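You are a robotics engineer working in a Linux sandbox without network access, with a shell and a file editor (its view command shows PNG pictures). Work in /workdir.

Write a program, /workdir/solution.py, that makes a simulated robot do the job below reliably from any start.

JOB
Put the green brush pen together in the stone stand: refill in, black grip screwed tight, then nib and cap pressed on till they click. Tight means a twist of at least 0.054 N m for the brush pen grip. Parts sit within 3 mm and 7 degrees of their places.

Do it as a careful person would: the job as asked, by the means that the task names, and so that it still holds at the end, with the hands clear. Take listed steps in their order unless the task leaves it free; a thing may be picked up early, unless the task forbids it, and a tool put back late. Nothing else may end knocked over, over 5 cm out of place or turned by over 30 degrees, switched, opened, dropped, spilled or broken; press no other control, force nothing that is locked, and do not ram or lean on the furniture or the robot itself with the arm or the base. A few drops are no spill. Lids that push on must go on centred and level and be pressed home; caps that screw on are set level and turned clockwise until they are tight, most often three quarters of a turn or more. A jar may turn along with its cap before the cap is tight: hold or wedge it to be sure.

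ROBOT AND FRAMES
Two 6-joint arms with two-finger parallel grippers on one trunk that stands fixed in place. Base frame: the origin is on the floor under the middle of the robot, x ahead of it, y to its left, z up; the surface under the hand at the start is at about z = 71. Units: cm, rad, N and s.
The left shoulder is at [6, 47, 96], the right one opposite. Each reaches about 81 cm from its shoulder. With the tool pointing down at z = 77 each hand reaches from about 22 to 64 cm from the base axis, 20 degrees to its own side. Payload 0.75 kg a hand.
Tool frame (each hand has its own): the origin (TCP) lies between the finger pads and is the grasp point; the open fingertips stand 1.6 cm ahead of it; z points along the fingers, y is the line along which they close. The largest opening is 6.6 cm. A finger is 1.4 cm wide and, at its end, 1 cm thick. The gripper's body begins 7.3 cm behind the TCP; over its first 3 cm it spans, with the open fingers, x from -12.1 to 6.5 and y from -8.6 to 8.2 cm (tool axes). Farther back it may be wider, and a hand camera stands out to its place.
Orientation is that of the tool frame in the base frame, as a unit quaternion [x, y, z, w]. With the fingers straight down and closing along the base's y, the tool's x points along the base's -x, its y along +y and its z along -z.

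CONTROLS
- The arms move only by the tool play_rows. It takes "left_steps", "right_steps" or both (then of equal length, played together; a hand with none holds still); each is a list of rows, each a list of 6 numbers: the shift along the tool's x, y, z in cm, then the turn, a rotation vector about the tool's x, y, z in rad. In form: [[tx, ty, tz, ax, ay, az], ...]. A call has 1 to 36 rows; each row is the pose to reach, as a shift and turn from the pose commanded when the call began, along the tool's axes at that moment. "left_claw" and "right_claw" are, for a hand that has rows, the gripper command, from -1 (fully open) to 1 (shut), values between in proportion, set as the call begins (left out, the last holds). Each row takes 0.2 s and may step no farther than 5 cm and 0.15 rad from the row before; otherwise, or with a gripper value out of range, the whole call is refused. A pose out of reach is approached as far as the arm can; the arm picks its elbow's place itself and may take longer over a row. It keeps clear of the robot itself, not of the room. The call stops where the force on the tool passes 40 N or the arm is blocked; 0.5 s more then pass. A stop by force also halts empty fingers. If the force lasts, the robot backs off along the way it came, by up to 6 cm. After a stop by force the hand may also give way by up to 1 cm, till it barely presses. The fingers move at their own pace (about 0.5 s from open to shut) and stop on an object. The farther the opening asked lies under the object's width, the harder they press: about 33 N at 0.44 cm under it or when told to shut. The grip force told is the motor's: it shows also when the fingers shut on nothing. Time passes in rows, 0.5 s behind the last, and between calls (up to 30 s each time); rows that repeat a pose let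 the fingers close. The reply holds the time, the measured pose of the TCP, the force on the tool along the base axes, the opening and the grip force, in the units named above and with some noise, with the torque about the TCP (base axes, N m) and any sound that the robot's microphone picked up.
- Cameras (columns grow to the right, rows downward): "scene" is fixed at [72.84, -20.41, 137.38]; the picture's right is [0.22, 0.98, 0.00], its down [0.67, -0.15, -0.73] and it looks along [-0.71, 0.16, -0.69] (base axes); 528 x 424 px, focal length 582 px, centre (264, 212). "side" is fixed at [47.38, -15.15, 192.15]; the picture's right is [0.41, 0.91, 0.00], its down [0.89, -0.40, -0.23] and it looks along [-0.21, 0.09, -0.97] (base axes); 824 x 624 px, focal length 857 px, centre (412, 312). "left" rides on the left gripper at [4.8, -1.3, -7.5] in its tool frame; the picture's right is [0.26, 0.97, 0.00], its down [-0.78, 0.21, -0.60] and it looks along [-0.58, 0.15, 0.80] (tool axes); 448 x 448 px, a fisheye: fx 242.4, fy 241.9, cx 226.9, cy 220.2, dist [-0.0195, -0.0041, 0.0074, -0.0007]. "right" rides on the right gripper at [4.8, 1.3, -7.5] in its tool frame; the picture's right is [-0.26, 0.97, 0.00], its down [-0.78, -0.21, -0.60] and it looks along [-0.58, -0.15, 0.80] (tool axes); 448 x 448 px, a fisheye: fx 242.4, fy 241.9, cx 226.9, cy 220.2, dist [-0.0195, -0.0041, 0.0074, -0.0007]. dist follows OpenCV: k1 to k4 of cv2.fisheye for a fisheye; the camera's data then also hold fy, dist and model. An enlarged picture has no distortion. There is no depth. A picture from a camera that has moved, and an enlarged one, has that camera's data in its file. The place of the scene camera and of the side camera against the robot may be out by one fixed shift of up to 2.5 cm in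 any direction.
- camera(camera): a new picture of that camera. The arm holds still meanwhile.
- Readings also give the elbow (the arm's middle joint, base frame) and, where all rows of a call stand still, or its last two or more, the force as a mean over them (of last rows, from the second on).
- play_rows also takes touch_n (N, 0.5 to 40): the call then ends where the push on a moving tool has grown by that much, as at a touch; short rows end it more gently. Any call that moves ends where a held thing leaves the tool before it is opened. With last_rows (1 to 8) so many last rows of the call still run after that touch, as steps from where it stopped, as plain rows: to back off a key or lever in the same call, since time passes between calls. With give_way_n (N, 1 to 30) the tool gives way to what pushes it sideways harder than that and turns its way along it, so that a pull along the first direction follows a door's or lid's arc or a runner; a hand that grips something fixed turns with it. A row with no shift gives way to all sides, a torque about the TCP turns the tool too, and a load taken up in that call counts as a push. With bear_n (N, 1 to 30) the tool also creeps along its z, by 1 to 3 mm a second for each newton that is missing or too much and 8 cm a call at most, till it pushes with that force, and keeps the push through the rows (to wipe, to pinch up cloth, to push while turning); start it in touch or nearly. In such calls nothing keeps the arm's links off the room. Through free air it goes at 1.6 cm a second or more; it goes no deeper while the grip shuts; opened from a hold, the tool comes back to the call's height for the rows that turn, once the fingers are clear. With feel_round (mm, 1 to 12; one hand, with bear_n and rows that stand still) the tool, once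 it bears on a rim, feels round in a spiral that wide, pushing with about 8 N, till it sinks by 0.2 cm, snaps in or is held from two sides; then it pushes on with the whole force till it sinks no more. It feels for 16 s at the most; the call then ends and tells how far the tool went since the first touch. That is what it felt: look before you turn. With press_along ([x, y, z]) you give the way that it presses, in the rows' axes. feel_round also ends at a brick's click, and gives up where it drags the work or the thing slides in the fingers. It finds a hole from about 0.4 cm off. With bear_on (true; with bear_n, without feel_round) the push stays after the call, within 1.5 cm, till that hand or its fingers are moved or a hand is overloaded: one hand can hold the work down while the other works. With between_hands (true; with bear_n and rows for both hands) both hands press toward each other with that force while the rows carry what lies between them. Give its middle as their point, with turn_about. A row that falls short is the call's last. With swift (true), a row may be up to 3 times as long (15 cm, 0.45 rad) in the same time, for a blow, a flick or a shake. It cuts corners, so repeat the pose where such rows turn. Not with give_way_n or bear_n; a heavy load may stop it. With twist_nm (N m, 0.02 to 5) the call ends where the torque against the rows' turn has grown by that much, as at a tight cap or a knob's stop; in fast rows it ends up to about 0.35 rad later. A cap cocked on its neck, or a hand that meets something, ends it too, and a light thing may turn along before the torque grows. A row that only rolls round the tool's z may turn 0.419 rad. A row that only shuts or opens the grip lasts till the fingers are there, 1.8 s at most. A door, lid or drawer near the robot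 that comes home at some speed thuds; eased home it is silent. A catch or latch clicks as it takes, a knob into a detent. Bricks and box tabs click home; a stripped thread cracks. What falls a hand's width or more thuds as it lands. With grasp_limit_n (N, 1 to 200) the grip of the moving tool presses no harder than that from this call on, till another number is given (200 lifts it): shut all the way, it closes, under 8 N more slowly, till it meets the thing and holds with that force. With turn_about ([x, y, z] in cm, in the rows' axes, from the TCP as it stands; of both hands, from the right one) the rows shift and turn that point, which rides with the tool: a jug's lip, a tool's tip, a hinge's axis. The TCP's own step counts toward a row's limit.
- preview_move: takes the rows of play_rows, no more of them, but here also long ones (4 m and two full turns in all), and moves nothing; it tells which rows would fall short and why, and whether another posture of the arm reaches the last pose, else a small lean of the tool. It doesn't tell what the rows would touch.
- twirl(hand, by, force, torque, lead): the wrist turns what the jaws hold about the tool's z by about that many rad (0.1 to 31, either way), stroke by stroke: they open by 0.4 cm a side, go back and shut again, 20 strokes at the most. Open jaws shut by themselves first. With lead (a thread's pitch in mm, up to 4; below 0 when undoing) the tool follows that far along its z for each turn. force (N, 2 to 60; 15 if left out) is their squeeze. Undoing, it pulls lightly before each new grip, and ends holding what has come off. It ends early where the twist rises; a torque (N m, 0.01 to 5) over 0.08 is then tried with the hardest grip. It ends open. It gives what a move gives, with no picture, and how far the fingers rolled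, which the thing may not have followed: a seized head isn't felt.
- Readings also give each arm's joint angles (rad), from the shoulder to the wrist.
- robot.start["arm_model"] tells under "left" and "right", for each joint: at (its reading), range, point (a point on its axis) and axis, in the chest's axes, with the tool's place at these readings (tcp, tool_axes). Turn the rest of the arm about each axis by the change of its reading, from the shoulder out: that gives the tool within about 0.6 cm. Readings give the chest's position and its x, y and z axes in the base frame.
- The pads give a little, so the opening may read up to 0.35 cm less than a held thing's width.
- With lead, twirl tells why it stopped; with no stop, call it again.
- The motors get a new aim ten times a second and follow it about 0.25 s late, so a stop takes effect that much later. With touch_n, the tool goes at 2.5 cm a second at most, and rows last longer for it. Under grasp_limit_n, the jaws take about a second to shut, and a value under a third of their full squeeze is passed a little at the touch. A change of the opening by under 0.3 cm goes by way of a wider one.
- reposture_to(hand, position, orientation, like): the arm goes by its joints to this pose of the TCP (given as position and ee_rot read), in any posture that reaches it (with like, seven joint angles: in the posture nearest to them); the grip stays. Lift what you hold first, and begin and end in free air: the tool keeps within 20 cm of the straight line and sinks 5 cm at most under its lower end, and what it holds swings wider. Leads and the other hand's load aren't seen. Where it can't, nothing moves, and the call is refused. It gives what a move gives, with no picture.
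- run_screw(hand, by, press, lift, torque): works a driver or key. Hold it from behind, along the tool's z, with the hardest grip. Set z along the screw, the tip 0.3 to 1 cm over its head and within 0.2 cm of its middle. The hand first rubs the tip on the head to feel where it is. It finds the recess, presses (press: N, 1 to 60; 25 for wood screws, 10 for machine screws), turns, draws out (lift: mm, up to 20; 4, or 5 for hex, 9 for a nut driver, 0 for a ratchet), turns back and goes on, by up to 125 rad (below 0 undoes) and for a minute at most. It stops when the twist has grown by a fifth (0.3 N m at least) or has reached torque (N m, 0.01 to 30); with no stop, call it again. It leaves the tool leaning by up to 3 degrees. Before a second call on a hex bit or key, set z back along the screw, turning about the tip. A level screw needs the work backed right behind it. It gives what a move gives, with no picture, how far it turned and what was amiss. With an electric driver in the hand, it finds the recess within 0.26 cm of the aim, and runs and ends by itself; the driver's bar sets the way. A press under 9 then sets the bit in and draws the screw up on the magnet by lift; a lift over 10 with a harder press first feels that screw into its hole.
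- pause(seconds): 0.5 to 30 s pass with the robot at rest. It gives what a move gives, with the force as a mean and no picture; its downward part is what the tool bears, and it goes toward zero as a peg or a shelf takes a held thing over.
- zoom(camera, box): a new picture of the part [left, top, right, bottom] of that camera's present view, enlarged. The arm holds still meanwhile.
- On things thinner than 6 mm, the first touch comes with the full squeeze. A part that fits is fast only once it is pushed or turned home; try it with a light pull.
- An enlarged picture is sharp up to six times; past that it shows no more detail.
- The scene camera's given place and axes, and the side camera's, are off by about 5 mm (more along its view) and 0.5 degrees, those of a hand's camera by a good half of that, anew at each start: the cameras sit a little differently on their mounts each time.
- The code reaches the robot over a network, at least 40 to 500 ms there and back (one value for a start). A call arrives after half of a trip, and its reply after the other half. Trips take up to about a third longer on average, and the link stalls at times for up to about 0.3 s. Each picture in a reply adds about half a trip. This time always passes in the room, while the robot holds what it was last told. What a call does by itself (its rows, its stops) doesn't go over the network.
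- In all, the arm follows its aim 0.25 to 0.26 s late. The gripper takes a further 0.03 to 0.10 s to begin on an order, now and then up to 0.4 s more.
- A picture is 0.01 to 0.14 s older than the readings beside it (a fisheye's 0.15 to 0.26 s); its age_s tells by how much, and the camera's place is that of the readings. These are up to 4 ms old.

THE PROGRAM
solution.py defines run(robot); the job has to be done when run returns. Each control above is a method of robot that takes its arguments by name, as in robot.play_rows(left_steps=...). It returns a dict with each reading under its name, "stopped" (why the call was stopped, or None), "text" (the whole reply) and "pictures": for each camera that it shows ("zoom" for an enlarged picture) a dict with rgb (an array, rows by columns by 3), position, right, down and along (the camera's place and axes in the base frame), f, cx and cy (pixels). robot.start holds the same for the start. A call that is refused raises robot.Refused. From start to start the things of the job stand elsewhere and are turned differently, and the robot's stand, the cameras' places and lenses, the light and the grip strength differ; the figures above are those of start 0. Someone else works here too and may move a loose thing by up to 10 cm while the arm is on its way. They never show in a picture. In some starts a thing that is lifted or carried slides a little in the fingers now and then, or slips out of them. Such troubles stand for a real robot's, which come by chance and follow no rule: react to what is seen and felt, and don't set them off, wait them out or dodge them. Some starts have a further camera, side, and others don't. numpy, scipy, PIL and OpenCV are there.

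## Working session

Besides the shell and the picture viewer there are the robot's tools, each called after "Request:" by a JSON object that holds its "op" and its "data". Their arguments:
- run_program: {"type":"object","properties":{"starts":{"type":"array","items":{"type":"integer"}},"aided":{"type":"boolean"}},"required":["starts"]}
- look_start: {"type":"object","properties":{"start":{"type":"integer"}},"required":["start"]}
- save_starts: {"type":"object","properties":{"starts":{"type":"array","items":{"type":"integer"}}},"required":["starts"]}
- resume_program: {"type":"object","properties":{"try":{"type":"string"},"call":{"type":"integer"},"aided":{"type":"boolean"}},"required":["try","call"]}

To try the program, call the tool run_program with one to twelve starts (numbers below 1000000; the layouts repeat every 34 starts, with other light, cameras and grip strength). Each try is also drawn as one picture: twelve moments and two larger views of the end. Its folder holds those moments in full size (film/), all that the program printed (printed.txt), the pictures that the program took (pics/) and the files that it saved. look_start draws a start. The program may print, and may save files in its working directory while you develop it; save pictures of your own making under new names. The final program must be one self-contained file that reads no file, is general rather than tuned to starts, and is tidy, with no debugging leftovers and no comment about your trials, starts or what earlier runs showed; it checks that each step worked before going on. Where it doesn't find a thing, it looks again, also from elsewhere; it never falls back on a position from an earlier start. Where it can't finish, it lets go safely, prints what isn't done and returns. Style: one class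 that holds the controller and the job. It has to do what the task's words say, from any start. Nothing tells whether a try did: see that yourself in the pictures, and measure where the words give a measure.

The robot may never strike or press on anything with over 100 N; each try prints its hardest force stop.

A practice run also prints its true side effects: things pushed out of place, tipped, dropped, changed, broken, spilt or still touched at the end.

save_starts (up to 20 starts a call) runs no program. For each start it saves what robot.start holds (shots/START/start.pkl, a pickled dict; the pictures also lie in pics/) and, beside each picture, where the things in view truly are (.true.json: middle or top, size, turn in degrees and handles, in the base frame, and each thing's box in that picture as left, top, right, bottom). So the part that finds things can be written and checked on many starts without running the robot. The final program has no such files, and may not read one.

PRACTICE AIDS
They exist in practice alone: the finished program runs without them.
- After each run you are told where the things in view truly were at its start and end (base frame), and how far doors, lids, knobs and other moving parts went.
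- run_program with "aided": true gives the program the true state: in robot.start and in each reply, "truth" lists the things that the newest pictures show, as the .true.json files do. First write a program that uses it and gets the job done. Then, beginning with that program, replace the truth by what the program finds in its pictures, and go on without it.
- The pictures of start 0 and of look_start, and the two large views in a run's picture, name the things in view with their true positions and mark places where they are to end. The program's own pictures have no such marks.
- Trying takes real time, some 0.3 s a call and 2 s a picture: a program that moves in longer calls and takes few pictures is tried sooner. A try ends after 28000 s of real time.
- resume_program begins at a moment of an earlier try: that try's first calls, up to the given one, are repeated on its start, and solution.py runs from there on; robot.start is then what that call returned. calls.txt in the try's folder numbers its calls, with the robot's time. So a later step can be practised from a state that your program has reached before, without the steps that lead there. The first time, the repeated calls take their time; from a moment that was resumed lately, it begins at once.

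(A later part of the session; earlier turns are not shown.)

```bash
cd /workdir; cat src/c_vision.py
```

```text
# ---------------------------------------------------------------- pictures

def tones(rgb):
    """Brightness, greenness and warmth; their differences don't depend on the light's colour."""
    r, g, b = np.moveaxis(np.log(np.asarray(rgb, np.float32) + 14), -1, 0)
    return np.stack([(r + g + b) / 3, (g - (r + b) / 2) * 0.8, (r - b) * 0.7], -1)


def make_view(picture, camera):
    given = pose(picture["position"], Rotation.from_matrix(
        np.array([picture["right"], picture["down"], picture["along"]]).T).as_matrix())
    return Record(camera=camera, given=given, rgb=picture["rgb"],
                  image=cv2.GaussianBlur(tones(picture["rgb"]), (0, 0), 0.7),
                  focal=np.array([picture["f"], picture.get("fy", picture["f"])]),
                  centre=np.array([picture["cx"], picture["cy"]]) - 0.5,
                  dist=picture["dist"] if picture.get("model") == "fisheye" else None)


def project(view, points):
    """Pixels of points that are given in the camera's frame."""
    xy, z = points[..., :2], points[..., 2:]
    if view.dist is None:
        return view.centre + view.focal * xy / np.maximum(z, 1e-3)
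    r = np.linalg.norm(xy, axis=-1, keepdims=True) + 1e-9
    theta = np.arctan2(r, z)
    bent = theta * np.polyval(np.r_[view.dist[::-1], 1], theta ** 2)
    return view.centre + view.focal * xy * bent / r


def rays(view, pixels):
    """Unit rays, in the camera's frame, through pixels."""
    xy = (np.asarray(pixels, float) - view.centre) / view.focal
    if view.dist is None:
        return unit(np.concatenate([xy, np.ones_like(xy[..., :1])], -1))
    bent = np.linalg.norm(xy, axis=-1, keepdims=True) + 1e-9
    theta = bent
    for _ in range(4):
        theta = bent / np.polyval(np.r_[view.dist[::-1], 1], theta ** 2)
    return np.concatenate([xy / bent * np.sin(theta), np.cos(theta)], -1)


def in_view(view, pixels, border=3):
    size = np.array(view.image.shape[1::-1])
    inside = np.all((pixels > border) & (pixels < size - 1 - border), -1)
    if view.dist is not None:
        inside &= np.linalg.norm((pixels - view.centre) / view.focal, axis=-1) < 1.0
    return inside


def sample(image, pixels):
    flat = np.clip(pixels, -9, 9999).astype(np.float32).reshape(-1, 2)
    grid = np.resize(flat, (-(-len(flat) // 1024), 1024, 2))
    values = cv2.remap(image, grid, None, cv2.INTER_LINEAR, borderMode=cv2.BORDER_REPLICATE)
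    return values.reshape(grid.shape[0] * 1024, -1)[:len(flat)].reshape(*pixels.shape[:-1], -1)


def hit_cone(cone, origin, directions):
    """How far each ray goes to a capped cone (z0, r0, z1, r1) about the z axis."""
    z0, r0, z1, r1 = cone
    slope = (r1 - r0) / (z1 - z0)
    dx, dy, dz = directions.T
    r = r0 + slope * (origin[2] - z0)
    a = dx * dx + dy * dy - (slope * dz) ** 2
    b = origin[0] * dx + origin[1] * dy - r * slope * dz
    c = origin[0] ** 2 + origin[1] ** 2 - r * r
    best = np.full(len(dz), np.inf)
    with np.errstate(all="ignore"):
        root = np.sqrt(b * b - a * c)
        for t in ((-b - root) / a, (-b + root) / a):
            z = origin[2] + t * dz
            best = np.where((t > 0) & (z >= z0) & (z <= z1) & (t < best), t, best)
        for z, radius in ((z0, r0), (z1, r1)):
            t = (z - origin[2]) / dz
            within = np.hypot(origin[0] + t * dx, origin[1] + t * dy) <= radius
            best = np.where((t > 0) & within & (t < best), t, best)
    return best


def hit_block(planes, origin, directions):
    """How far each ray goes to the convex solid with these outward planes."""
    rate = directions @ planes[:, :3].T
    with np.errstate(all="ignore"):
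        t = -(planes[:, :3] @ origin + planes[:, 3]) / rate
    enter = np.where(rate < 0, t, -np.inf).max(1)
    leave = np.where(rate >= 0, t, np.inf).min(1)
    return np.where((enter < leave) & (enter > 0), enter, np.inf)


def cast(scene, eye, directions):
    """Distance, body number and material of what each ray from the camera pose `eye` meets."""
    depth = np.full(len(directions), np.inf)
    body = np.full(len(directions), -1)
    material = np.full(len(directions), TABLE)
    for number, (shape, T) in enumerate(scene.values()):
        local = inverse(T) @ eye
        origin, ways = local[:3, 3], directions @ local[:3, :3].T
        hits = [(hit_cone(cone, origin, ways), stuff) for *cone, stuff in shape.cones]
        hits += [(hit_block(planes, origin, ways), stuff) for planes, stuff in shape.blocks]
        for t, stuff in hits:
            nearer = t < depth
            depth[nearer], body[nearer], material[nearer] = t[nearer], number, stuff
    return depth, body, material


def outline(shape, eye, spacing):
    """Points and directions of the edges that a shape may show to an eye in its frame."""
    lines = list(shape.lines)
    distance, heading = np.hypot(eye[0], eye[1]), np.arctan2(eye[1], eye[0])
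    for z0, r0, z1, r1, _ in shape.cones:
        cosine = (r0 + (r1 - r0) / (z1 - z0) * (eye[2] - z0)) / (distance + 1e-9)
        if abs(cosine) < 1:
            for phi in heading + np.arccos(cosine) * np.array([-1, 1]):
                c, s = np.cos(phi), np.sin(phi)
                lines.append(([r0 * c, r0 * s, z0], [r1 * c, r1 * s, z1]))
    points, tangents = [np.zeros((0, 3))], [np.zeros((0, 3))]
    for a, b in np.array(lines, float):
        n = int(np.linalg.norm(b - a) / spacing) + 1
        points.append(a + np.outer((np.arange(n) + 0.5) / n, b - a))
        tangents.append(np.tile(unit(b - a), (n, 1)))
    for z, r in shape.rims:
        phi = np.linspace(0, 2 * np.pi, max(int(2 * np.pi * r / spacing), 8), endpoint=False)
        points.append(np.c_[r * np.cos(phi), r * np.sin(phi), np.full(len(phi), z)])
        tangents.append(np.c_[-np.sin(phi), np.cos(phi), 0 * phi])
    return np.vstack(points), np.vstack(tangents)


def visible_edges(view, eye, scene, names, step=4.0):
    """The edge points of the named bodies that the view should show, with the change of tone
    that is expected across each."""
    found = []
    for name in names:
        shape, T = scene[name]
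        local = inverse(eye) @ T
        spacing = step * shape.sparse * np.linalg.norm(local[:3, 3]) / view.focal[0]
        points, tangents = outline(shape, inverse(local)[:3, 3], max(spacing, 0.03))
        seen = apply(local, points)
        pixels = project(view, seen)
        along = project(view, apply(local, points + 0.01 * tangents)) - pixels
        keep = in_view(view, pixels) & (seen[:, 2] > 0.5)
        found.append((np.full(keep.sum(), list(scene).index(name)), points[keep], pixels[keep],
                      unit(along[keep])[:, ::-1] * [1, -1], np.linalg.norm(seen[keep], axis=1)))
    owner, points, pixels, normals, distance = map(np.concatenate, zip(*found))
    offsets = np.array([1.2, -1.2, 3.5, -3.5])[:, None, None]
    depth, body, material = (a.reshape(4, -1) for a in cast(
        scene, eye, rays(view, pixels + offsets * normals).reshape(-1, 3)))
    slack = 0.25 + 5 * distance / view.focal[0]
    own = (body[:2] == owner) & (np.abs(depth[:2] - distance) < 3 * slack)
    hidden = (depth < distance - slack) & (body != owner)
    hidden[:2] |= np.all(depth[:2] < distance - slack, 0)
    crease = np.all(material[:2] == STONE, 0)
    keep = own.any(0) & ~hidden.any(0) & ((material[0] != material[1]) | crease)
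    change = TONES[material[0]] - TONES[material[1]]
    keep &= crease | (np.linalg.norm(change, axis=1) > 0.05)
    change[:, 0] -= np.clip(change[:, 0], -0.35, 0.35)          # shade can undo a small step
    vague = crease | np.any(material[:2] == WHITE, 0) & (np.linalg.norm(change, axis=1) < 0.4)
    return Record(owner=owner[keep], points=points[keep], pixels=pixels[keep],
                  normals=normals[keep], change=change[keep], vague=vague[keep])


def strength(edges, difference):
    """How well measured changes of tone (..., edge, 3) suit the expected ones."""
    along = np.sum(difference * unit(edges.change), -1)
    size = np.linalg.norm(difference, axis=-1)
    return np.where(edges.vague, size, np.maximum(along, 0) * 0.8 + size * 0.2)


def find_edges(view, edges, reach):
    """For each edge point the offset along its normal to the likeliest edge in the picture,
    and that edge's weight."""
    steps = np.arange(-reach - 1.5, reach + 1.51, 0.5)
    line = edges.pixels + steps[:, None, None] * edges.normals
    side = edges.normals[:, ::-1] * [1, -1]
    profile = sum(sample(view.image, line + k * side) for k in (-1.2, 0, 1.2)) / 3
    response = strength(edges, profile[4:] - profile[:-4])
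    middle, at = response[1:-1], steps[3:-3, None]
    peak = (middle >= response[:-2]) & (middle > response[2:])
    enough = 0.03 + 0.2 * np.linalg.norm(edges.change, axis=1) * ~edges.vague
    quality = middle / (middle + enough)
    best = np.argmax(peak * quality * np.exp(-0.35 * (at / reach) ** 2), 0)
    column = np.arange(len(best))
    before, here, after = (response[best + k, column] for k in range(3))
    fine = np.clip(0.5 * (before - after) / np.minimum(before - 2 * here + after, -1e-6), -1, 1)
    weight = np.clip(quality[best, column] * 3.5 - 1, 0, 1) * peak[best, column]
    return at[best, 0] + 0.5 * fine, weight


def to_pixels(view, eye, scene, edges):
    pixels = np.zeros((len(edges.owner), 2))
    back = inverse(eye)
    for number, (_, T) in enumerate(scene.values()):
        mine = edges.owner == number
        if mine.any():
            pixels[mine] = project(view, apply(back @ T, edges.points[mine]))
    return pixels


def fit(views, arrange, spread, names, start=None, reaches=(6, 4, 2.5, 2)):
    """Fits unknowns to the edges in several views.

    arrange(x) gives the cameras' poses and the scene {name: (shape, pose)}; spread is the prior
    standard deviation of each unknown about zero. A reach is in pixels of a view that has a
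    focal length of 250; enlarged views search wider in proportion, less so at the end.
    """
    spread = np.asarray(spread, float)
    x = np.zeros(len(spread)) if start is None else np.array(start, float)
    for reach in reaches:
        eyes, scene = arrange(x)
        matches = []
        for view in views:
            edges = visible_edges(view, eyes[view.camera], scene, names)
            if len(edges.owner):
                wide = round(2 + (reach - 2) * max(1, view.focal[0] / 300) + 0.01, 0)
                matches.append((view, edges, *find_edges(view, edges, wide), wide))
        if not matches:
            return Record(x=x, cov=np.diag(spread ** 2), tally={})

        def misfit(values):
            cameras, bodies = arrange(values)
            return np.concatenate([
                np.sum((to_pixels(v, cameras[v.camera], bodies, e) - e.pixels) * e.normals, 1) - at
                for v, e, at, _, _ in matches])

        weight = np.concatenate([m[3] for m in matches])
        width = np.concatenate([np.full(len(m[3]), m[4], float) for m in matches])
        residual = misfit(x)
        slopes = np.array([(misfit(x + 1e-4 * row) - residual) / 1e-4 for row in np.eye(len(x))]).T
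        step = np.zeros(len(x))
        for tightness in (1.0, 0.6, 0.4, 0.3, 0.25, 0.25):
            left = residual + slopes @ step
            w = weight / (1 + (left / (tightness * width + 0.1)) ** 2) ** 2 / 4
            normal = slopes.T @ (slopes * w[:, None]) + np.diag(spread ** -2)
            step = -np.linalg.solve(normal, slopes.T @ (w * residual) + x / spread ** 2)
        x = x + step
    good = (weight > 0.3) & (np.abs(residual + slopes @ step) < 1.2)
    tally = {}
    keys = [(v.camera, list(scene)[n]) for v, e, *_ in matches for n in e.owner]
    for key, hit in zip(keys, good):
        tally[key] = tally.get(key, 0) + np.array([hit, 1])
    return Record(x=x, cov=np.linalg.inv(normal), tally=tally)


def share(result, camera=None, body=None):
    """The part of the expected edge points that a fit found, and how many those are."""
    found, expected = sum((n for (c, b), n in result.tally.items()
                           if camera in (None, c) and body in (None, b)), np.zeros(2))
    return found / max(expected, 1), int(found)


def contrast(view, edges, pixels, normals, width):
    """How well the picture suits edges laid at each of many trial places (trial, edge, 2)."""
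    difference = sample(view.image, pixels + width * normals) - sample(view.image, pixels - width * normals)
    size = np.linalg.norm(edges.change, axis=1) + 1e-6
    along = np.sum(difference * edges.change, -1) / size
    across = np.sqrt(np.maximum(np.sum(difference ** 2, -1) - along ** 2, 0))
    value = np.clip((along - 0.5 * across) / (0.5 * size), -0.3, 1)
    return np.sum(value * in_view(view, pixels) * ~edges.vague, -1) / max(np.sum(~edges.vague), 1)


def shake_fit(view, eye, scene, names, pivot, cov, rng):
    """The step of the camera about `pivot`, drawn from `cov`, that lays the edges best."""
    edges = visible_edges(view, eye, scene, names, step=6)
    points = np.zeros((len(edges.owner), 3))
    for number, (_, T) in enumerate(scene.values()):
        points[edges.owner == number] = apply(T, edges.points[edges.owner == number])
    if len(points) < 20:
        return np.zeros(6)
    mean, floor = np.zeros(6), cov * 0.03 ** 2
    for width, tries in ((4, 3000), (3, 1200), (3, 800), (2, 600), (1.5, 400)):
        steps = rng.multivariate_normal(mean, cov, tries)
        moved = (points - pivot - steps[:, None, :3]) @ Rotation.from_rotvec(steps[:, 3:]).as_matrix() + pivot
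        score = contrast(view, edges, project(view, apply(inverse(eye), moved)), edges.normals, width)
        best = steps[np.argsort(-score)[:25]]
        mean, cov = best.mean(0), np.cov(best.T) * 1.3 + floor
    return mean


def table_tone(view):
    """The tone of the pale table in a whole picture."""
    flat = view.image[::4, ::4].reshape(-1, 3)
    low, high = np.percentile(flat[:, 0], [65, 92])
    return np.median(flat[(flat[:, 0] >= low) & (flat[:, 0] <= high)], 0)


def backdrop(view, eye, scene, table):
    """A view made ready for `likeness`: how much each pixel looks like each material, less
    what the known bodies of `scene` explain, and how far away those are."""
    bright, green, warm = np.moveaxis(view.image - table, -1, 0)
    looks = np.zeros((*bright.shape, METAL), np.float32)
    looks[..., GREEN] = (green - 0.05) / 0.08
    looks[..., BRASS] = (warm - 0.17) / 0.15
    looks[..., BLACK] = np.minimum((-0.5 - bright) / 0.35, (0.17 - green) / 0.08)
    looks[..., WHITE] = np.minimum((bright + 0.85) / 0.3, (0.2 - np.hypot(warm, green)) / 0.08)
    size = view.image.shape[1::-1]
    grid = np.stack(np.meshgrid(*(np.arange(1.5, n, 4) for n in size)), -1)
    depth, _, material = (a.reshape(grid.shape[:2]) for a in cast(scene, eye, rays(view, grid).reshape(-1, 3)))
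    material[material == METAL] = BLACK
    known = np.stack([(material == m) & (m > STONE) for m in range(METAL)], -1).astype(np.float32)
    nearness = cv2.dilate((1 / depth).astype(np.float32), np.ones((2, 2)))
    maps = [view.image, np.clip(looks, 0, 1), cv2.resize(known, size), cv2.resize(nearness, size)[..., None]]
    return Record(view=view, back=inverse(eye), maps=np.concatenate(maps, -1, dtype=np.float32))


def likeness(ground, body, feet, axes, slack):
    """How well a picture suits a round body at each of many places (about -0.4 to 0.6, and 0 where
    it would be hidden): it must have its colours just inside its outline and others just outside."""
    rows = [(z0 + f * (z1 - z0), r0 + f * (r1 - r0), stuff) for z0, r0, z1, r1, stuff in body.cones
            if z1 - z0 > 0.2 for n in [int((z1 - z0) / 0.9) + 1] for f in (np.arange(n) + 0.5) / n]
    ends = [(body.cones[0][0], *rows[0][1:]), (body.cones[-1][2], body.cones[-1][3], body.cones[-1][4])]
    z, radius, stuff = np.array(rows + rows + ends).T
    weight = np.r_[np.full(2 * len(rows), 0.3 / len(rows)), 0.2, 0.2]
    axes = (axes @ ground.back[:3, :3].T)[:, None]
    centres = apply(ground.back, feet)[:, None] + z[:, None] * axes
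    ray = unit(centres)
    outward = unit(np.cross(axes, ray))
    outward[:, -2:] = np.cross(ray[:, -2:], outward[:, -2:])
    outward[:, len(rows):-1] *= -1
    radius = np.tile(radius, (len(feet), 1))
    radius[:, -2:] *= np.abs(np.sum(axes * ray[:, -2:], -1))
    depth = radius - slack
    depth[:, :-2] = np.maximum(depth[:, :-2], 0)
    inner, outer = (project(ground.view, centres + by[..., None] * outward) for by in (depth, radius + slack))
    inside, outside = sample(ground.maps, inner), sample(ground.maps, outer)
    column, stuff = np.arange(len(z)), stuff.astype(int)
    step = np.linalg.norm(inside[..., :3] - outside[..., :3], axis=-1)
    match = inside[:, column, 3 + stuff] * step / (step + np.where(stuff == WHITE, 0.04, 0.12))
    match *= np.where(stuff == WHITE, 1, 1 - 0.7 * outside[:, column, 3 + stuff])
    free = 1 - np.maximum(inside[:, column, 3 + METAL + stuff], outside[:, column, 3 + METAL + stuff])
    shown = inside[..., -1] * (np.linalg.norm(centres, axis=-1) - 1.3) < 1
    return ((match - 0.35) * free * shown * in_view(ground.view, outer) * (centres[..., 2] > 0.5)) @ weight


def best_places(grounds, body, feet, axes, count, slack=0.4):
    """The poses, well apart, at which the pictures suit a body best among the given ones."""
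    parts = np.array_split(np.arange(len(feet)), len(feet) // 10000 + 1)
    score = np.concatenate([sum(np.maximum(likeness(ground, body, feet[i], axes[i], slack), -0.1)
                                for ground in grounds) for i in parts])
    found = []
    for _ in range(count):
        i = np.argmax(score)
        found.append(pose(feet[i], align(UP, axes[i])))
        score[(np.linalg.norm(feet - feet[i], axis=1) < 2) & (axes @ axes[i] > 0.8)] = -1
    return found


def hunt(grounds, body, T, pivot, spread, rng):
    """The pose near T that suits the pictures best, and its likeness. `spread` gives the likely
    shifts along, and tilts about, the axes of T at the height `pivot`."""
    spread = np.asarray(spread, float)
    mean, cov = np.zeros(5), np.eye(5) * 1.3 ** 2
    finest = max(0.1, min(1.6 * np.linalg.norm(apply(g.back, T[:3, 3])) / g.view.focal[0] for g in grounds))
    for slack, tries in ((0.4, 1500), (0.3, 600), (0.22, 500), (0.15, 400), (0.1, 300), (0.1, 300)):
        draws = rng.multivariate_normal(mean, cov, tries)
        draws[0] = mean
        steps = draws * spread
        axes = Rotation.from_rotvec(np.c_[steps[:, 3:], np.zeros(tries)]).apply(UP)
        feet = apply(T, steps[:, :3] + pivot * (UP - axes))
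        axes = axes @ T[:3, :3].T
        score = sum(likeness(ground, body, feet, axes, max(slack, finest)) for ground in grounds)
        order = np.argsort(0.004 * np.sum(draws ** 2, 1) - score)[:25]
        mean, cov = draws[order].mean(0), np.cov(draws[order].T) * 1.4 + np.eye(5) * 0.03 ** 2
    axis = unit(axes[order].mean(0))
    return pose(feet[order].mean(0), align(T[:3, 2], axis) @ T[:3, :3]), float(score[order].mean())
```

```bash
cd /workdir; cat src/d_tones.py src/e_arm.py; sed -n 1,300p src/f_ctrl.py
```

```text
TONES = tones(COLOURS)


# ---------------------------------------------------------------- arms

HANDS = ("left", "right")
JOINTS = [0, 1, 3, 4, 5, 6]
WAIST, SHOULDER, ELBOW, FOREARM, PITCH, ROLL = range(6)
STIFFNESS = np.array([100, 140, 177, 30, 60, 10.0])                        # N m / rad
# How far a joint's command must lead it before friction lets it go back or forward.
LEADS = np.array([[-3.5, -38, -12, -3.5, -6.5, -6], [3.5, -2, 4, 3.5, 2, 6]]) * 1e-3
LEAD_RANGE = np.array([4, 22, 9, 5, 6, 4]) * 1e-3
LEARNING = np.array([0.4, 0.8, 0.3, 0.3, 0.3, 0.2])
# Prior errors of an arm: joint zeros, shift and turn at the tool, shift and turn in the room.
ARM_ERRORS = np.r_[np.array([2, 2, 2, 3.5, 3, 2]) * DEG, [0.08] * 3, [0.3 * DEG] * 3,
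                   [1.5] * 3, np.array([0.4, 0.4, 3]) * DEG]


def make_arm(name, start):
    model = start["arm_model"][name]
    chest = pose(start["chest position"], Rotation.from_matrix(np.array(start["chest axes"]).T).as_matrix())
    rest = pose(model["tcp"], Rotation.from_matrix(np.array(model["tool_axes"]).T).as_matrix())
    read = read_pose(start, name)
    view = make_view(start["pictures"][name], name)
    return Record(name=name, zero=np.array(model["at"])[JOINTS], limits=np.array(model["range"])[JOINTS],
                  axes=unit(np.array(model["axis"])[JOINTS]) @ chest[:3, :3].T,
                  points=apply(chest, np.array(model["point"])[JOINTS]), rest=chest @ rest,
                  command=read, leads=LEADS.copy(), errors=np.zeros(18), cov=np.diag(ARM_ERRORS ** 2),
                  mount=inverse(read) @ view.given, first_view=view, table=table_tone(view), seen_at=read)


def read_pose(reply, name):
    return pose(reply[name + "_position"], Rotation.from_quat(reply[name + "_ee_rot"]).as_matrix())


def forward(arm, q, errors=None):
    """The tool's pose and Jacobian at motor angles q: as read, or with `errors` as it truly is."""
    T = np.eye(4)
    axes, points = [], []
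    for axis, point, by in zip(arm.axes, arm.points, q - arm.zero + (0 if errors is None else errors[:6])):
        axes.append(T[:3, :3] @ axis)
        points.append(apply(T, point))
        R = turn(axis * by)
        T = T @ pose(point - R @ point, R)
    T = T @ arm.rest
    jacobian = np.vstack([np.cross(axes, T[:3, 3] - np.array(points)).T, np.array(axes).T])
    if errors is not None:
        T = nudge(T @ nudge(np.eye(4), errors[6:12]), errors[12:])
    return T, jacobian


def joints_for(arm, T, q, errors=None):
    """The motor angles near q that give the pose T, or None where there are none."""
    scale = np.array([1, 1, 1, 20, 20, 20.0])
    for _ in range(40):
        here, jacobian = forward(arm, q, errors)
        miss, J = gap(T, here) * scale, jacobian * scale[:, None]
        if np.abs(miss).max() < 1e-3:
            return q
        step = np.linalg.solve(J.T @ J + 0.02 * np.eye(6), J.T @ miss)
        q = q + step / max(1, np.abs(step).max() / 0.4)
    return None


def read_joints(arm, reply):
    """The motor angles that agree best with both the angles and the tool pose of a reply."""
    q = np.array(reply[arm.name + "_joint angles"])[JOINTS]
    T, jacobian = forward(arm, q)
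    trust = 0.0008 / np.array([0.012] * 3 + [0.001] * 3)
    J = jacobian * trust[:, None]
    return q + np.linalg.solve(J.T @ J + np.eye(6), J.T @ (gap(read_pose(reply, arm.name), T) * trust))


def strain(q):
    """How badly a posture suits fine work: a stretched elbow and a straight wrist are erratic."""
    return (12 * max(1.2 - q[ELBOW], 0) + 6 * max(0.7 - q[PITCH], 0) + abs(q[FOREARM])
            + max(abs(q[ROLL]) - 1.6, 0))


def tool_axes(heading, lean):
    """Fingers down, leaning by `lean` so that they and the camera point along `heading`."""
    return turn(UP * heading) @ turn([0, np.pi - lean, 0])


def pinch_pose(point, axes, across=TIP_X):
    """The tool pose that has the fingertips' edge at `point`."""
    return pose(point - axes @ [across, 0, TIP_Z], axes)


def claw(width):
    return float(np.clip(1 - 2 * width / FULL_WIDTH, -1, 1))


def hand_bodies(name, T, width):
    bodies = {(name, side): (FINGERS[side], T @ pose([0, side * width / 2, 0])) for side in FINGERS}
    bodies[name, 0] = (PALM, T)
    return bodies


def distance_to(bodies, points):
    """A lower bound of each point's distance from the blocks of these bodies."""
    return np.min([(apply(inverse(T), points) @ planes[:, :3].T + planes[:, 3]).max(-1)
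                   for body, T in bodies for planes, _ in body.blocks], 0)


def beads(body, T):
    """Points along a part's axis, with its radius at each."""
    rows = [(0, 0, z, r) for z0, r0, z1, r1, _ in body.cones
            for z, r in np.linspace((z0, r0), (z1, r1), int((z1 - z0) / 0.5) + 2)]
    if body.blocks:
        rows += [(0, 0, z, 0.9) for z in np.arange(0, 8.3, 0.5)]
    rows = np.array(rows)
    return apply(T, rows[:, :3]), rows[:, 3]


def skin(bodies):
    """Points on and in the blocks of these bodies."""
    return np.vstack([apply(T, body.skin) for body, T in bodies])


def apart(one, two):
    """The room between two groups of bodies made of blocks."""
    return min(distance_to(one, skin(two)).min(), distance_to(two, skin(one)).min())


# ---------------------------------------------------------------- the robot at work

# How far a thing may be from its supposed place: shifts along, and tilts about, its own axes.
PLAY = (0.04, 0.04, 0.03, 0.012, 0.012)
LOOSE = (0.2, 0.2, 0.1, 0.05, 0.05)
ASTRAY = (0.5, 0.5, 0.3, 0.15, 0.15)
PINCHED = (0.15, 0.06, 0.15, 0.03, 0.08)
SLID = (0.25, 0.05, 0.6, 0.025, 0.2)
UNSEATED = (0.04, 0.04, 0.5, 0.03, 0.03)


class Setback(Exception):
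    """A step did not work out."""


class PenAssembly:
    """The controller of both arms, and the job."""

    def __init__(self, robot):
        self.robot = robot
        self.rng = np.random.default_rng(0)
        self.arms = {name: make_arm(name, robot.start) for name in HANDS}
        self.things = {}            # for each thing: what it is on (a hand, a thing, None) and at which pose
        self.clicked = False        # whether the last click heard was one of going home
        self.note(robot.start)

    # ------------------------------------------------------------ readings and places

    def call(self, control, **arguments):
        reply = getattr(self.robot, control)(**arguments)
        if "left_position" in reply:
            self.note(reply)
        for line in reply["text"].splitlines():
            if line.startswith("heard"):
                home = max(line.rfind("snap"), line.rfind("click"))
                self.clicked = home > line.rfind("pop") or (self.clicked and "pop" not in line)
        return reply

    def note(self, reply):
        self.reply = reply
        for name, arm in self.arms.items():
            arm.q = read_joints(arm, reply)
            arm.width = reply[name + "_gripper_width"]
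            arm.twist = -np.dot(reply[name + "_wrist_torque"], read_pose(reply, name)[:3, 2])

    @staticmethod
    def tool(arm):
        """The best estimate of where the tool truly is."""
        return forward(arm, arm.q, arm.errors)[0]

    def other(self, arm):
        return self.arms[HANDS[1 - HANDS.index(arm.name)]]

    def held_by(self, arm):
        return next((name for name, thing in self.things.items() if thing.on == arm.name), None)

    def place_of(self, name, poses=None):
        """The pose of a tool or a thing in the room; `poses` stand in for the known ones."""
        poses = poses or {}
        if name in self.arms:
            return poses[name] if name in poses else self.tool(self.arms[name])
        thing = self.things[name]
        at = poses.get(name, thing.at)
        return at if thing.on is None else self.place_of(thing.on, poses) @ at

    def put(self, name, on, T):
        """Notes that a part is at T and goes with `on`. In a hand it gets the fingers' y axis."""
        at = inverse(self.place_of(on)) @ T
        if on in self.arms:
            at[:3, :3] = frame(at[:3, 2], [0, 1, 0])
        self.things[name] = Record(on=on, at=at)

    def on_pen(self, height):
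        return apply(self.place_of("barrel"), UP * height)

    def scene(self, poses=None, but=()):
        """All bodies and their poses."""
        poses = {**{name: self.tool(arm) for name, arm in self.arms.items() if name not in (poses or {})},
                 **(poses or {})}
        bodies = {name: (SHAPES[name], self.place_of(name, poses)) for name in self.things if name not in but}
        for name, arm in self.arms.items():
            bodies.update(hand_bodies(name, poses[name], arm.width))
        return bodies

    # ------------------------------------------------------------ motion

    def play(self, arm, commands, width=None):
        """Plays a list of motor commands; tells whether all of them ran."""
        options = {} if width is None else {arm.name + "_claw": claw(width)}
        poses, last = [], arm.command
        for q in commands:
            T = forward(arm, q)[0]
            step = gap(T, last)
            pieces = int(max(np.linalg.norm(step[:3]) / 4.5, np.linalg.norm(step[3:]) / 0.14)) + 1
            poses += [nudge(last, step * (i + 1) / pieces) for i in range(pieces)]
            last = T
        for first in range(0, len(poses), 36):
            local = [inverse(arm.command) @ T for T in poses[first:first + 36]]
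            rows = [[*map(float, T[:3, 3]), *map(float, turn_of(T))] for T in local]
            reply = self.call("play_rows", **{arm.name + "_steps": rows}, **options)
            arm.command = arm.command @ local[-1]
            done = not reply["stopped"] and "short by" not in reply["text"]
            if not done:
                self.renew_command(arm)
            self.check_holds()
            if not done:
                return False
        return True

    def check_holds(self):
        for arm in self.arms.values():
            name = self.held_by(arm)
            if name and arm.width < 0.4 * PARTS[name].width:
                del self.things[name]
                raise Setback(f"the {name} slipped out of the fingers")

    def renew_command(self, arm):
        """Gives the arm a known command that keeps it where it is."""
        T = forward(arm, arm.q + arm.leads.mean(0))[0]
        try:
            self.call("reposture_to", hand=arm.name, position=T[:3, 3].tolist(),
                      orientation=Rotation.from_matrix(T[:3, :3]).as_quat().tolist(),
                      like=[float(a) for a in self.reply[arm.name + "_joint angles"]])
            arm.command = T
        except self.robot.Refused:
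            arm.command = forward(arm, arm.q)[0]

    def follow(self, arm, path, width=None, learn=True, load=0):
        """Takes the motors along a path of angles. Each command leads its joint by what friction
        holds back, and ends in the middle of that play so that nothing creeps."""
        middle, half = arm.leads.mean(0), (arm.leads[1] - arm.leads[0]) / 2
        speed = np.diff([arm.q, *path], axis=0)
        travel = np.abs(speed).sum(0)
        ways = np.clip(speed / 2e-4, -1, 1)
        commands = [q + middle + half * way + load for q, way in zip(path, ways)]
        commands += [commands[-1]] * 4 + [path[-1] + middle + load]
        done = self.play(arm, commands, width)
        if done and learn:
            gain = np.where(np.abs(speed[-1]) < 0.02, LEARNING, 0.4 * LEARNING)
            for j in np.flatnonzero((np.abs(ways[-1]) == 1) & (travel > 1e-3)):
                side = int(ways[-1][j] > 0)
                lead = arm.leads[side, j] + gain[j] * np.clip(path[-1][j] - arm.q[j], -0.015, 0.015)
                arm.leads[side, j] = np.clip(lead, *(LEADS[side, j] + LEAD_RANGE[j] * np.array([-1, 1])))
        return done

    def path_to(self, arm, goals, pace=2.5, q=None):
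        """Motor angles along straight lines through the goals, or None if they can't be followed."""
        q = arm.q if q is None else q
        last, path = forward(arm, q, arm.errors)[0], []
        for goal in goals:
            step = gap(goal, last)
            rows = int(max(np.linalg.norm(step[:3]), 22 * np.linalg.norm(step[3:])) / pace) + 1
            for i in range(rows):
                q = joints_for(arm, nudge(last, step * (i + 1) / rows), q, arm.errors)
                if q is None or np.any(q < arm.limits[:, 0] + 0.04) or np.any(q > arm.limits[:, 1] - 0.04):
                    return None
                path.append(q)
            last = goal
        return path

    def go(self, arm, *goals, pace=0.8, **options):
        """Moves the tool in straight lines."""
        path = self.path_to(arm, goals, pace)
        if path is None:
            raise Setback(f"the {arm.name} hand can't reach where it has to go")
        if not self.follow(arm, path, **options) or np.linalg.norm(gap(goals[-1], self.tool(arm))[:3]) > 1.6:
            raise Setback(f"the {arm.name} hand was held up")

    def travel(self, arm, goal, width=None):
        """Takes the hand to a pose by a clear way: straight up, across, and straight down."""
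        for _ in range(3):
            if self.follow(arm, self.route(arm, goal, arm.width if width is None else width), width):
                return
        raise Setback(f"the {arm.name} hand was held up on its way")

    def fine_path(self, arm, local, shift, pace):
        """Shifts the tool's point `local` by shoulder and wrist alone. The other joints stay stuck,
        which is far more exact, at the price of a slight turn of the tool."""
        start = apply(self.tool(arm), local)
        rows = int(np.linalg.norm(shift) / pace) + 1
        for joints in ([FOREARM, PITCH], [SHOULDER, FOREARM, PITCH]):
            q, path, axes = arm.q.copy(), [], slice(len(joints))
            for i in range(rows):
                for _ in range(3):
                    T, J = forward(arm, q, arm.errors)
                    J = J[:3] + np.cross(J[3:].T, T[:3, :3] @ local).T
                    miss = start + shift * (i + 1) / rows - apply(T, local)
                    q[joints] += np.clip(np.linalg.lstsq(J[axes, joints], miss[axes], 0.02)[0], -0.02, 0.02)
                path.append(q.copy())
            if abs(miss[2]) < 0.08:
                break
        return path

    def settle(self, arm, goal, local, within=0.06, height=0.2, tries=5):
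        """Brings the tool's point `local` to where it is in the pose `goal`, by the readings.
        Returns how far to the side it stays."""
        for attempt in range(tries + 1):
            T = self.tool(arm)
            miss = apply(goal, local) - apply(T, local)
            aside = np.linalg.norm(miss[:2])
            askew = np.linalg.norm(gap(goal, T)[3:]) > (1.3 + 0.6 * attempt) * DEG
            if attempt == tries or not askew and aside < within + 0.01 * attempt and abs(miss[2]) < height:
                return aside
            if askew or aside > 0.45 or abs(miss[2]) > 1.2:
                self.go(arm, goal)
            else:
                miss[2] *= abs(miss[2]) >= height / 2
                self.follow(arm, self.fine_path(arm, local, miss, 0.3))

    def load_for(self, arm, local, force):
        """The motor offsets with which the tool's point `local` pushes down with that force."""
        T, J = forward(arm, arm.q, arm.errors)
        J = J[:3] + np.cross(J[3:].T, T[:3, :3] @ local).T
        return -J[2] * force / 100 / STIFFNESS

    def creep(self, arm, local, goal, force, till_click=False):
        """Takes the tool's point `local` straight up or down to `goal` in short steps, each of which
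        mends the last one's error. Where it sticks it pushes harder, up to `force`."""
        push, stride = 0, 0.25
        way = np.sign(goal[2] - apply(self.tool(arm), local)[2])
        for _ in range(25):
            here = apply(self.tool(arm), local)
            shift = goal - here
            if way * shift[2] < 0.1 or push > force or till_click and self.clicked:
                break
            shift[2] = np.clip(shift[2], -stride, stride)
            if not self.follow(arm, self.fine_path(arm, local, shift, 0.15), learn=way > 0,
                               load=self.load_for(arm, local, -way * push)):
                break
            moved = apply(self.tool(arm), local) - here
            stride = min(stride * 2, 0.8) if np.linalg.norm(moved - shift) < 0.12 else 0.25
            push = push + 1.5 if moved[2] / shift[2] < 0.3 else 0 if moved[2] / shift[2] > 1 else push
        if push:
            self.follow(arm, [arm.q], learn=False)

    def set_width(self, arm, width, force=200):
        """Moves the fingers while the arm's command stands."""
        self.call("play_rows", **{arm.name + "_steps": [[0.0] * 6] * 3, arm.name + "_claw": claw(width)},
                  grasp_limit_n=force)

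    # ------------------------------------------------------------ seeing

    def eye(self, view):
        arm = self.arms[view.camera]
        return self.tool(arm) @ arm.mount

    def shoot(self, arm, at=None, span=6.0):
        """A picture of the hand's camera; with `at`, enlarged to about `span` cm round that point."""
        if at is None:
            return make_view(self.call("camera", camera=arm.name)["pictures"][arm.name], arm.name)
        whole = arm.first_view
        seen = apply(inverse(self.eye(whole)), at)
        half = np.clip(whole.focal[0] * span / 2 / np.linalg.norm(seen), 36, 130)
        middle = np.clip(project(whole, seen), half + 1, np.array(whole.rgb.shape[1::-1]) - half - 1)
        reply = self.call("zoom", camera=arm.name, box=[*map(float, middle - half), *map(float, middle + half)])
        return make_view(reply["pictures"]["zoom"], arm.name)

    def grounds(self, views, but):
        scene = self.scene(but=[but])
        return [backdrop(view, self.eye(view), scene, self.arms[view.camera].table) for view in views]

    def calibrate_mount(self, arm, view):
        """Finds how the camera truly sits on the hand from the fingers in its picture."""
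        bodies = hand_bodies(arm.name, np.eye(4), arm.width)

        def arrange(x):
            return {arm.name: nudge(arm.mount, x)}, bodies

        results = [fit([view], arrange, [0.3, 0.3, 0.4] + [0.25 * DEG] * 3, [(arm.name, 1), (arm.name, -1)],
                       start=[0, 0, z, 0, 0, 0], reaches=(14, 10, 6, 4, 2.5, 2)) for z in (0, -0.6, 0.6)]
        best = max(results, key=lambda result: share(result)[0])
        if share(best)[0] > 0.6:
            arm.mount = nudge(arm.mount, best.x)
        return share(best)[0] > 0.6

    def pose_doubt(self, arm):
        """The tool pose's slopes against the arm's errors, and the covariance of those errors."""
        T = self.tool(arm)
        moved = gap(forward(arm, arm.q)[0], arm.seen_at)
        way = min(np.linalg.norm(moved[:3]) + 15 * np.linalg.norm(moved[3:]), 30)
        drift = np.r_[np.zeros(12), [0.02 + 0.003 * way] * 3, [0.001 + 0.00012 * way] * 3]
        slopes = np.array([gap(forward(arm, arm.q, arm.errors + 1e-5 * row)[0], T) / 1e-5
                           for row in np.eye(18)]).T
        return slopes, arm.cov + np.diag(drift ** 2)

    def measure(self, views, **loose):
        """Fits the hands that took these views, and the things in `loose` within their spreads.
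        A fit that matches the pictures is taken over."""
        arms = [arm for name, arm in self.arms.items() if any(view.camera == name for view in views)]
        tools = {name: self.tool(arm) for name, arm in self.arms.items()}
        doubts = [self.pose_doubt(arm) for arm in arms]
        roots = [np.linalg.cholesky(H @ P @ H.T) for H, P in doubts]
        spread, start = [1.0] * 6 * len(arms), np.zeros(6 * (len(arms) + len(loose)))
        for name, five in loose.items():
            spread += [*five, 0.05 if name == "barrel" else 1e-4]

        def poses(x):
            x = x.reshape(-1, 6)
```

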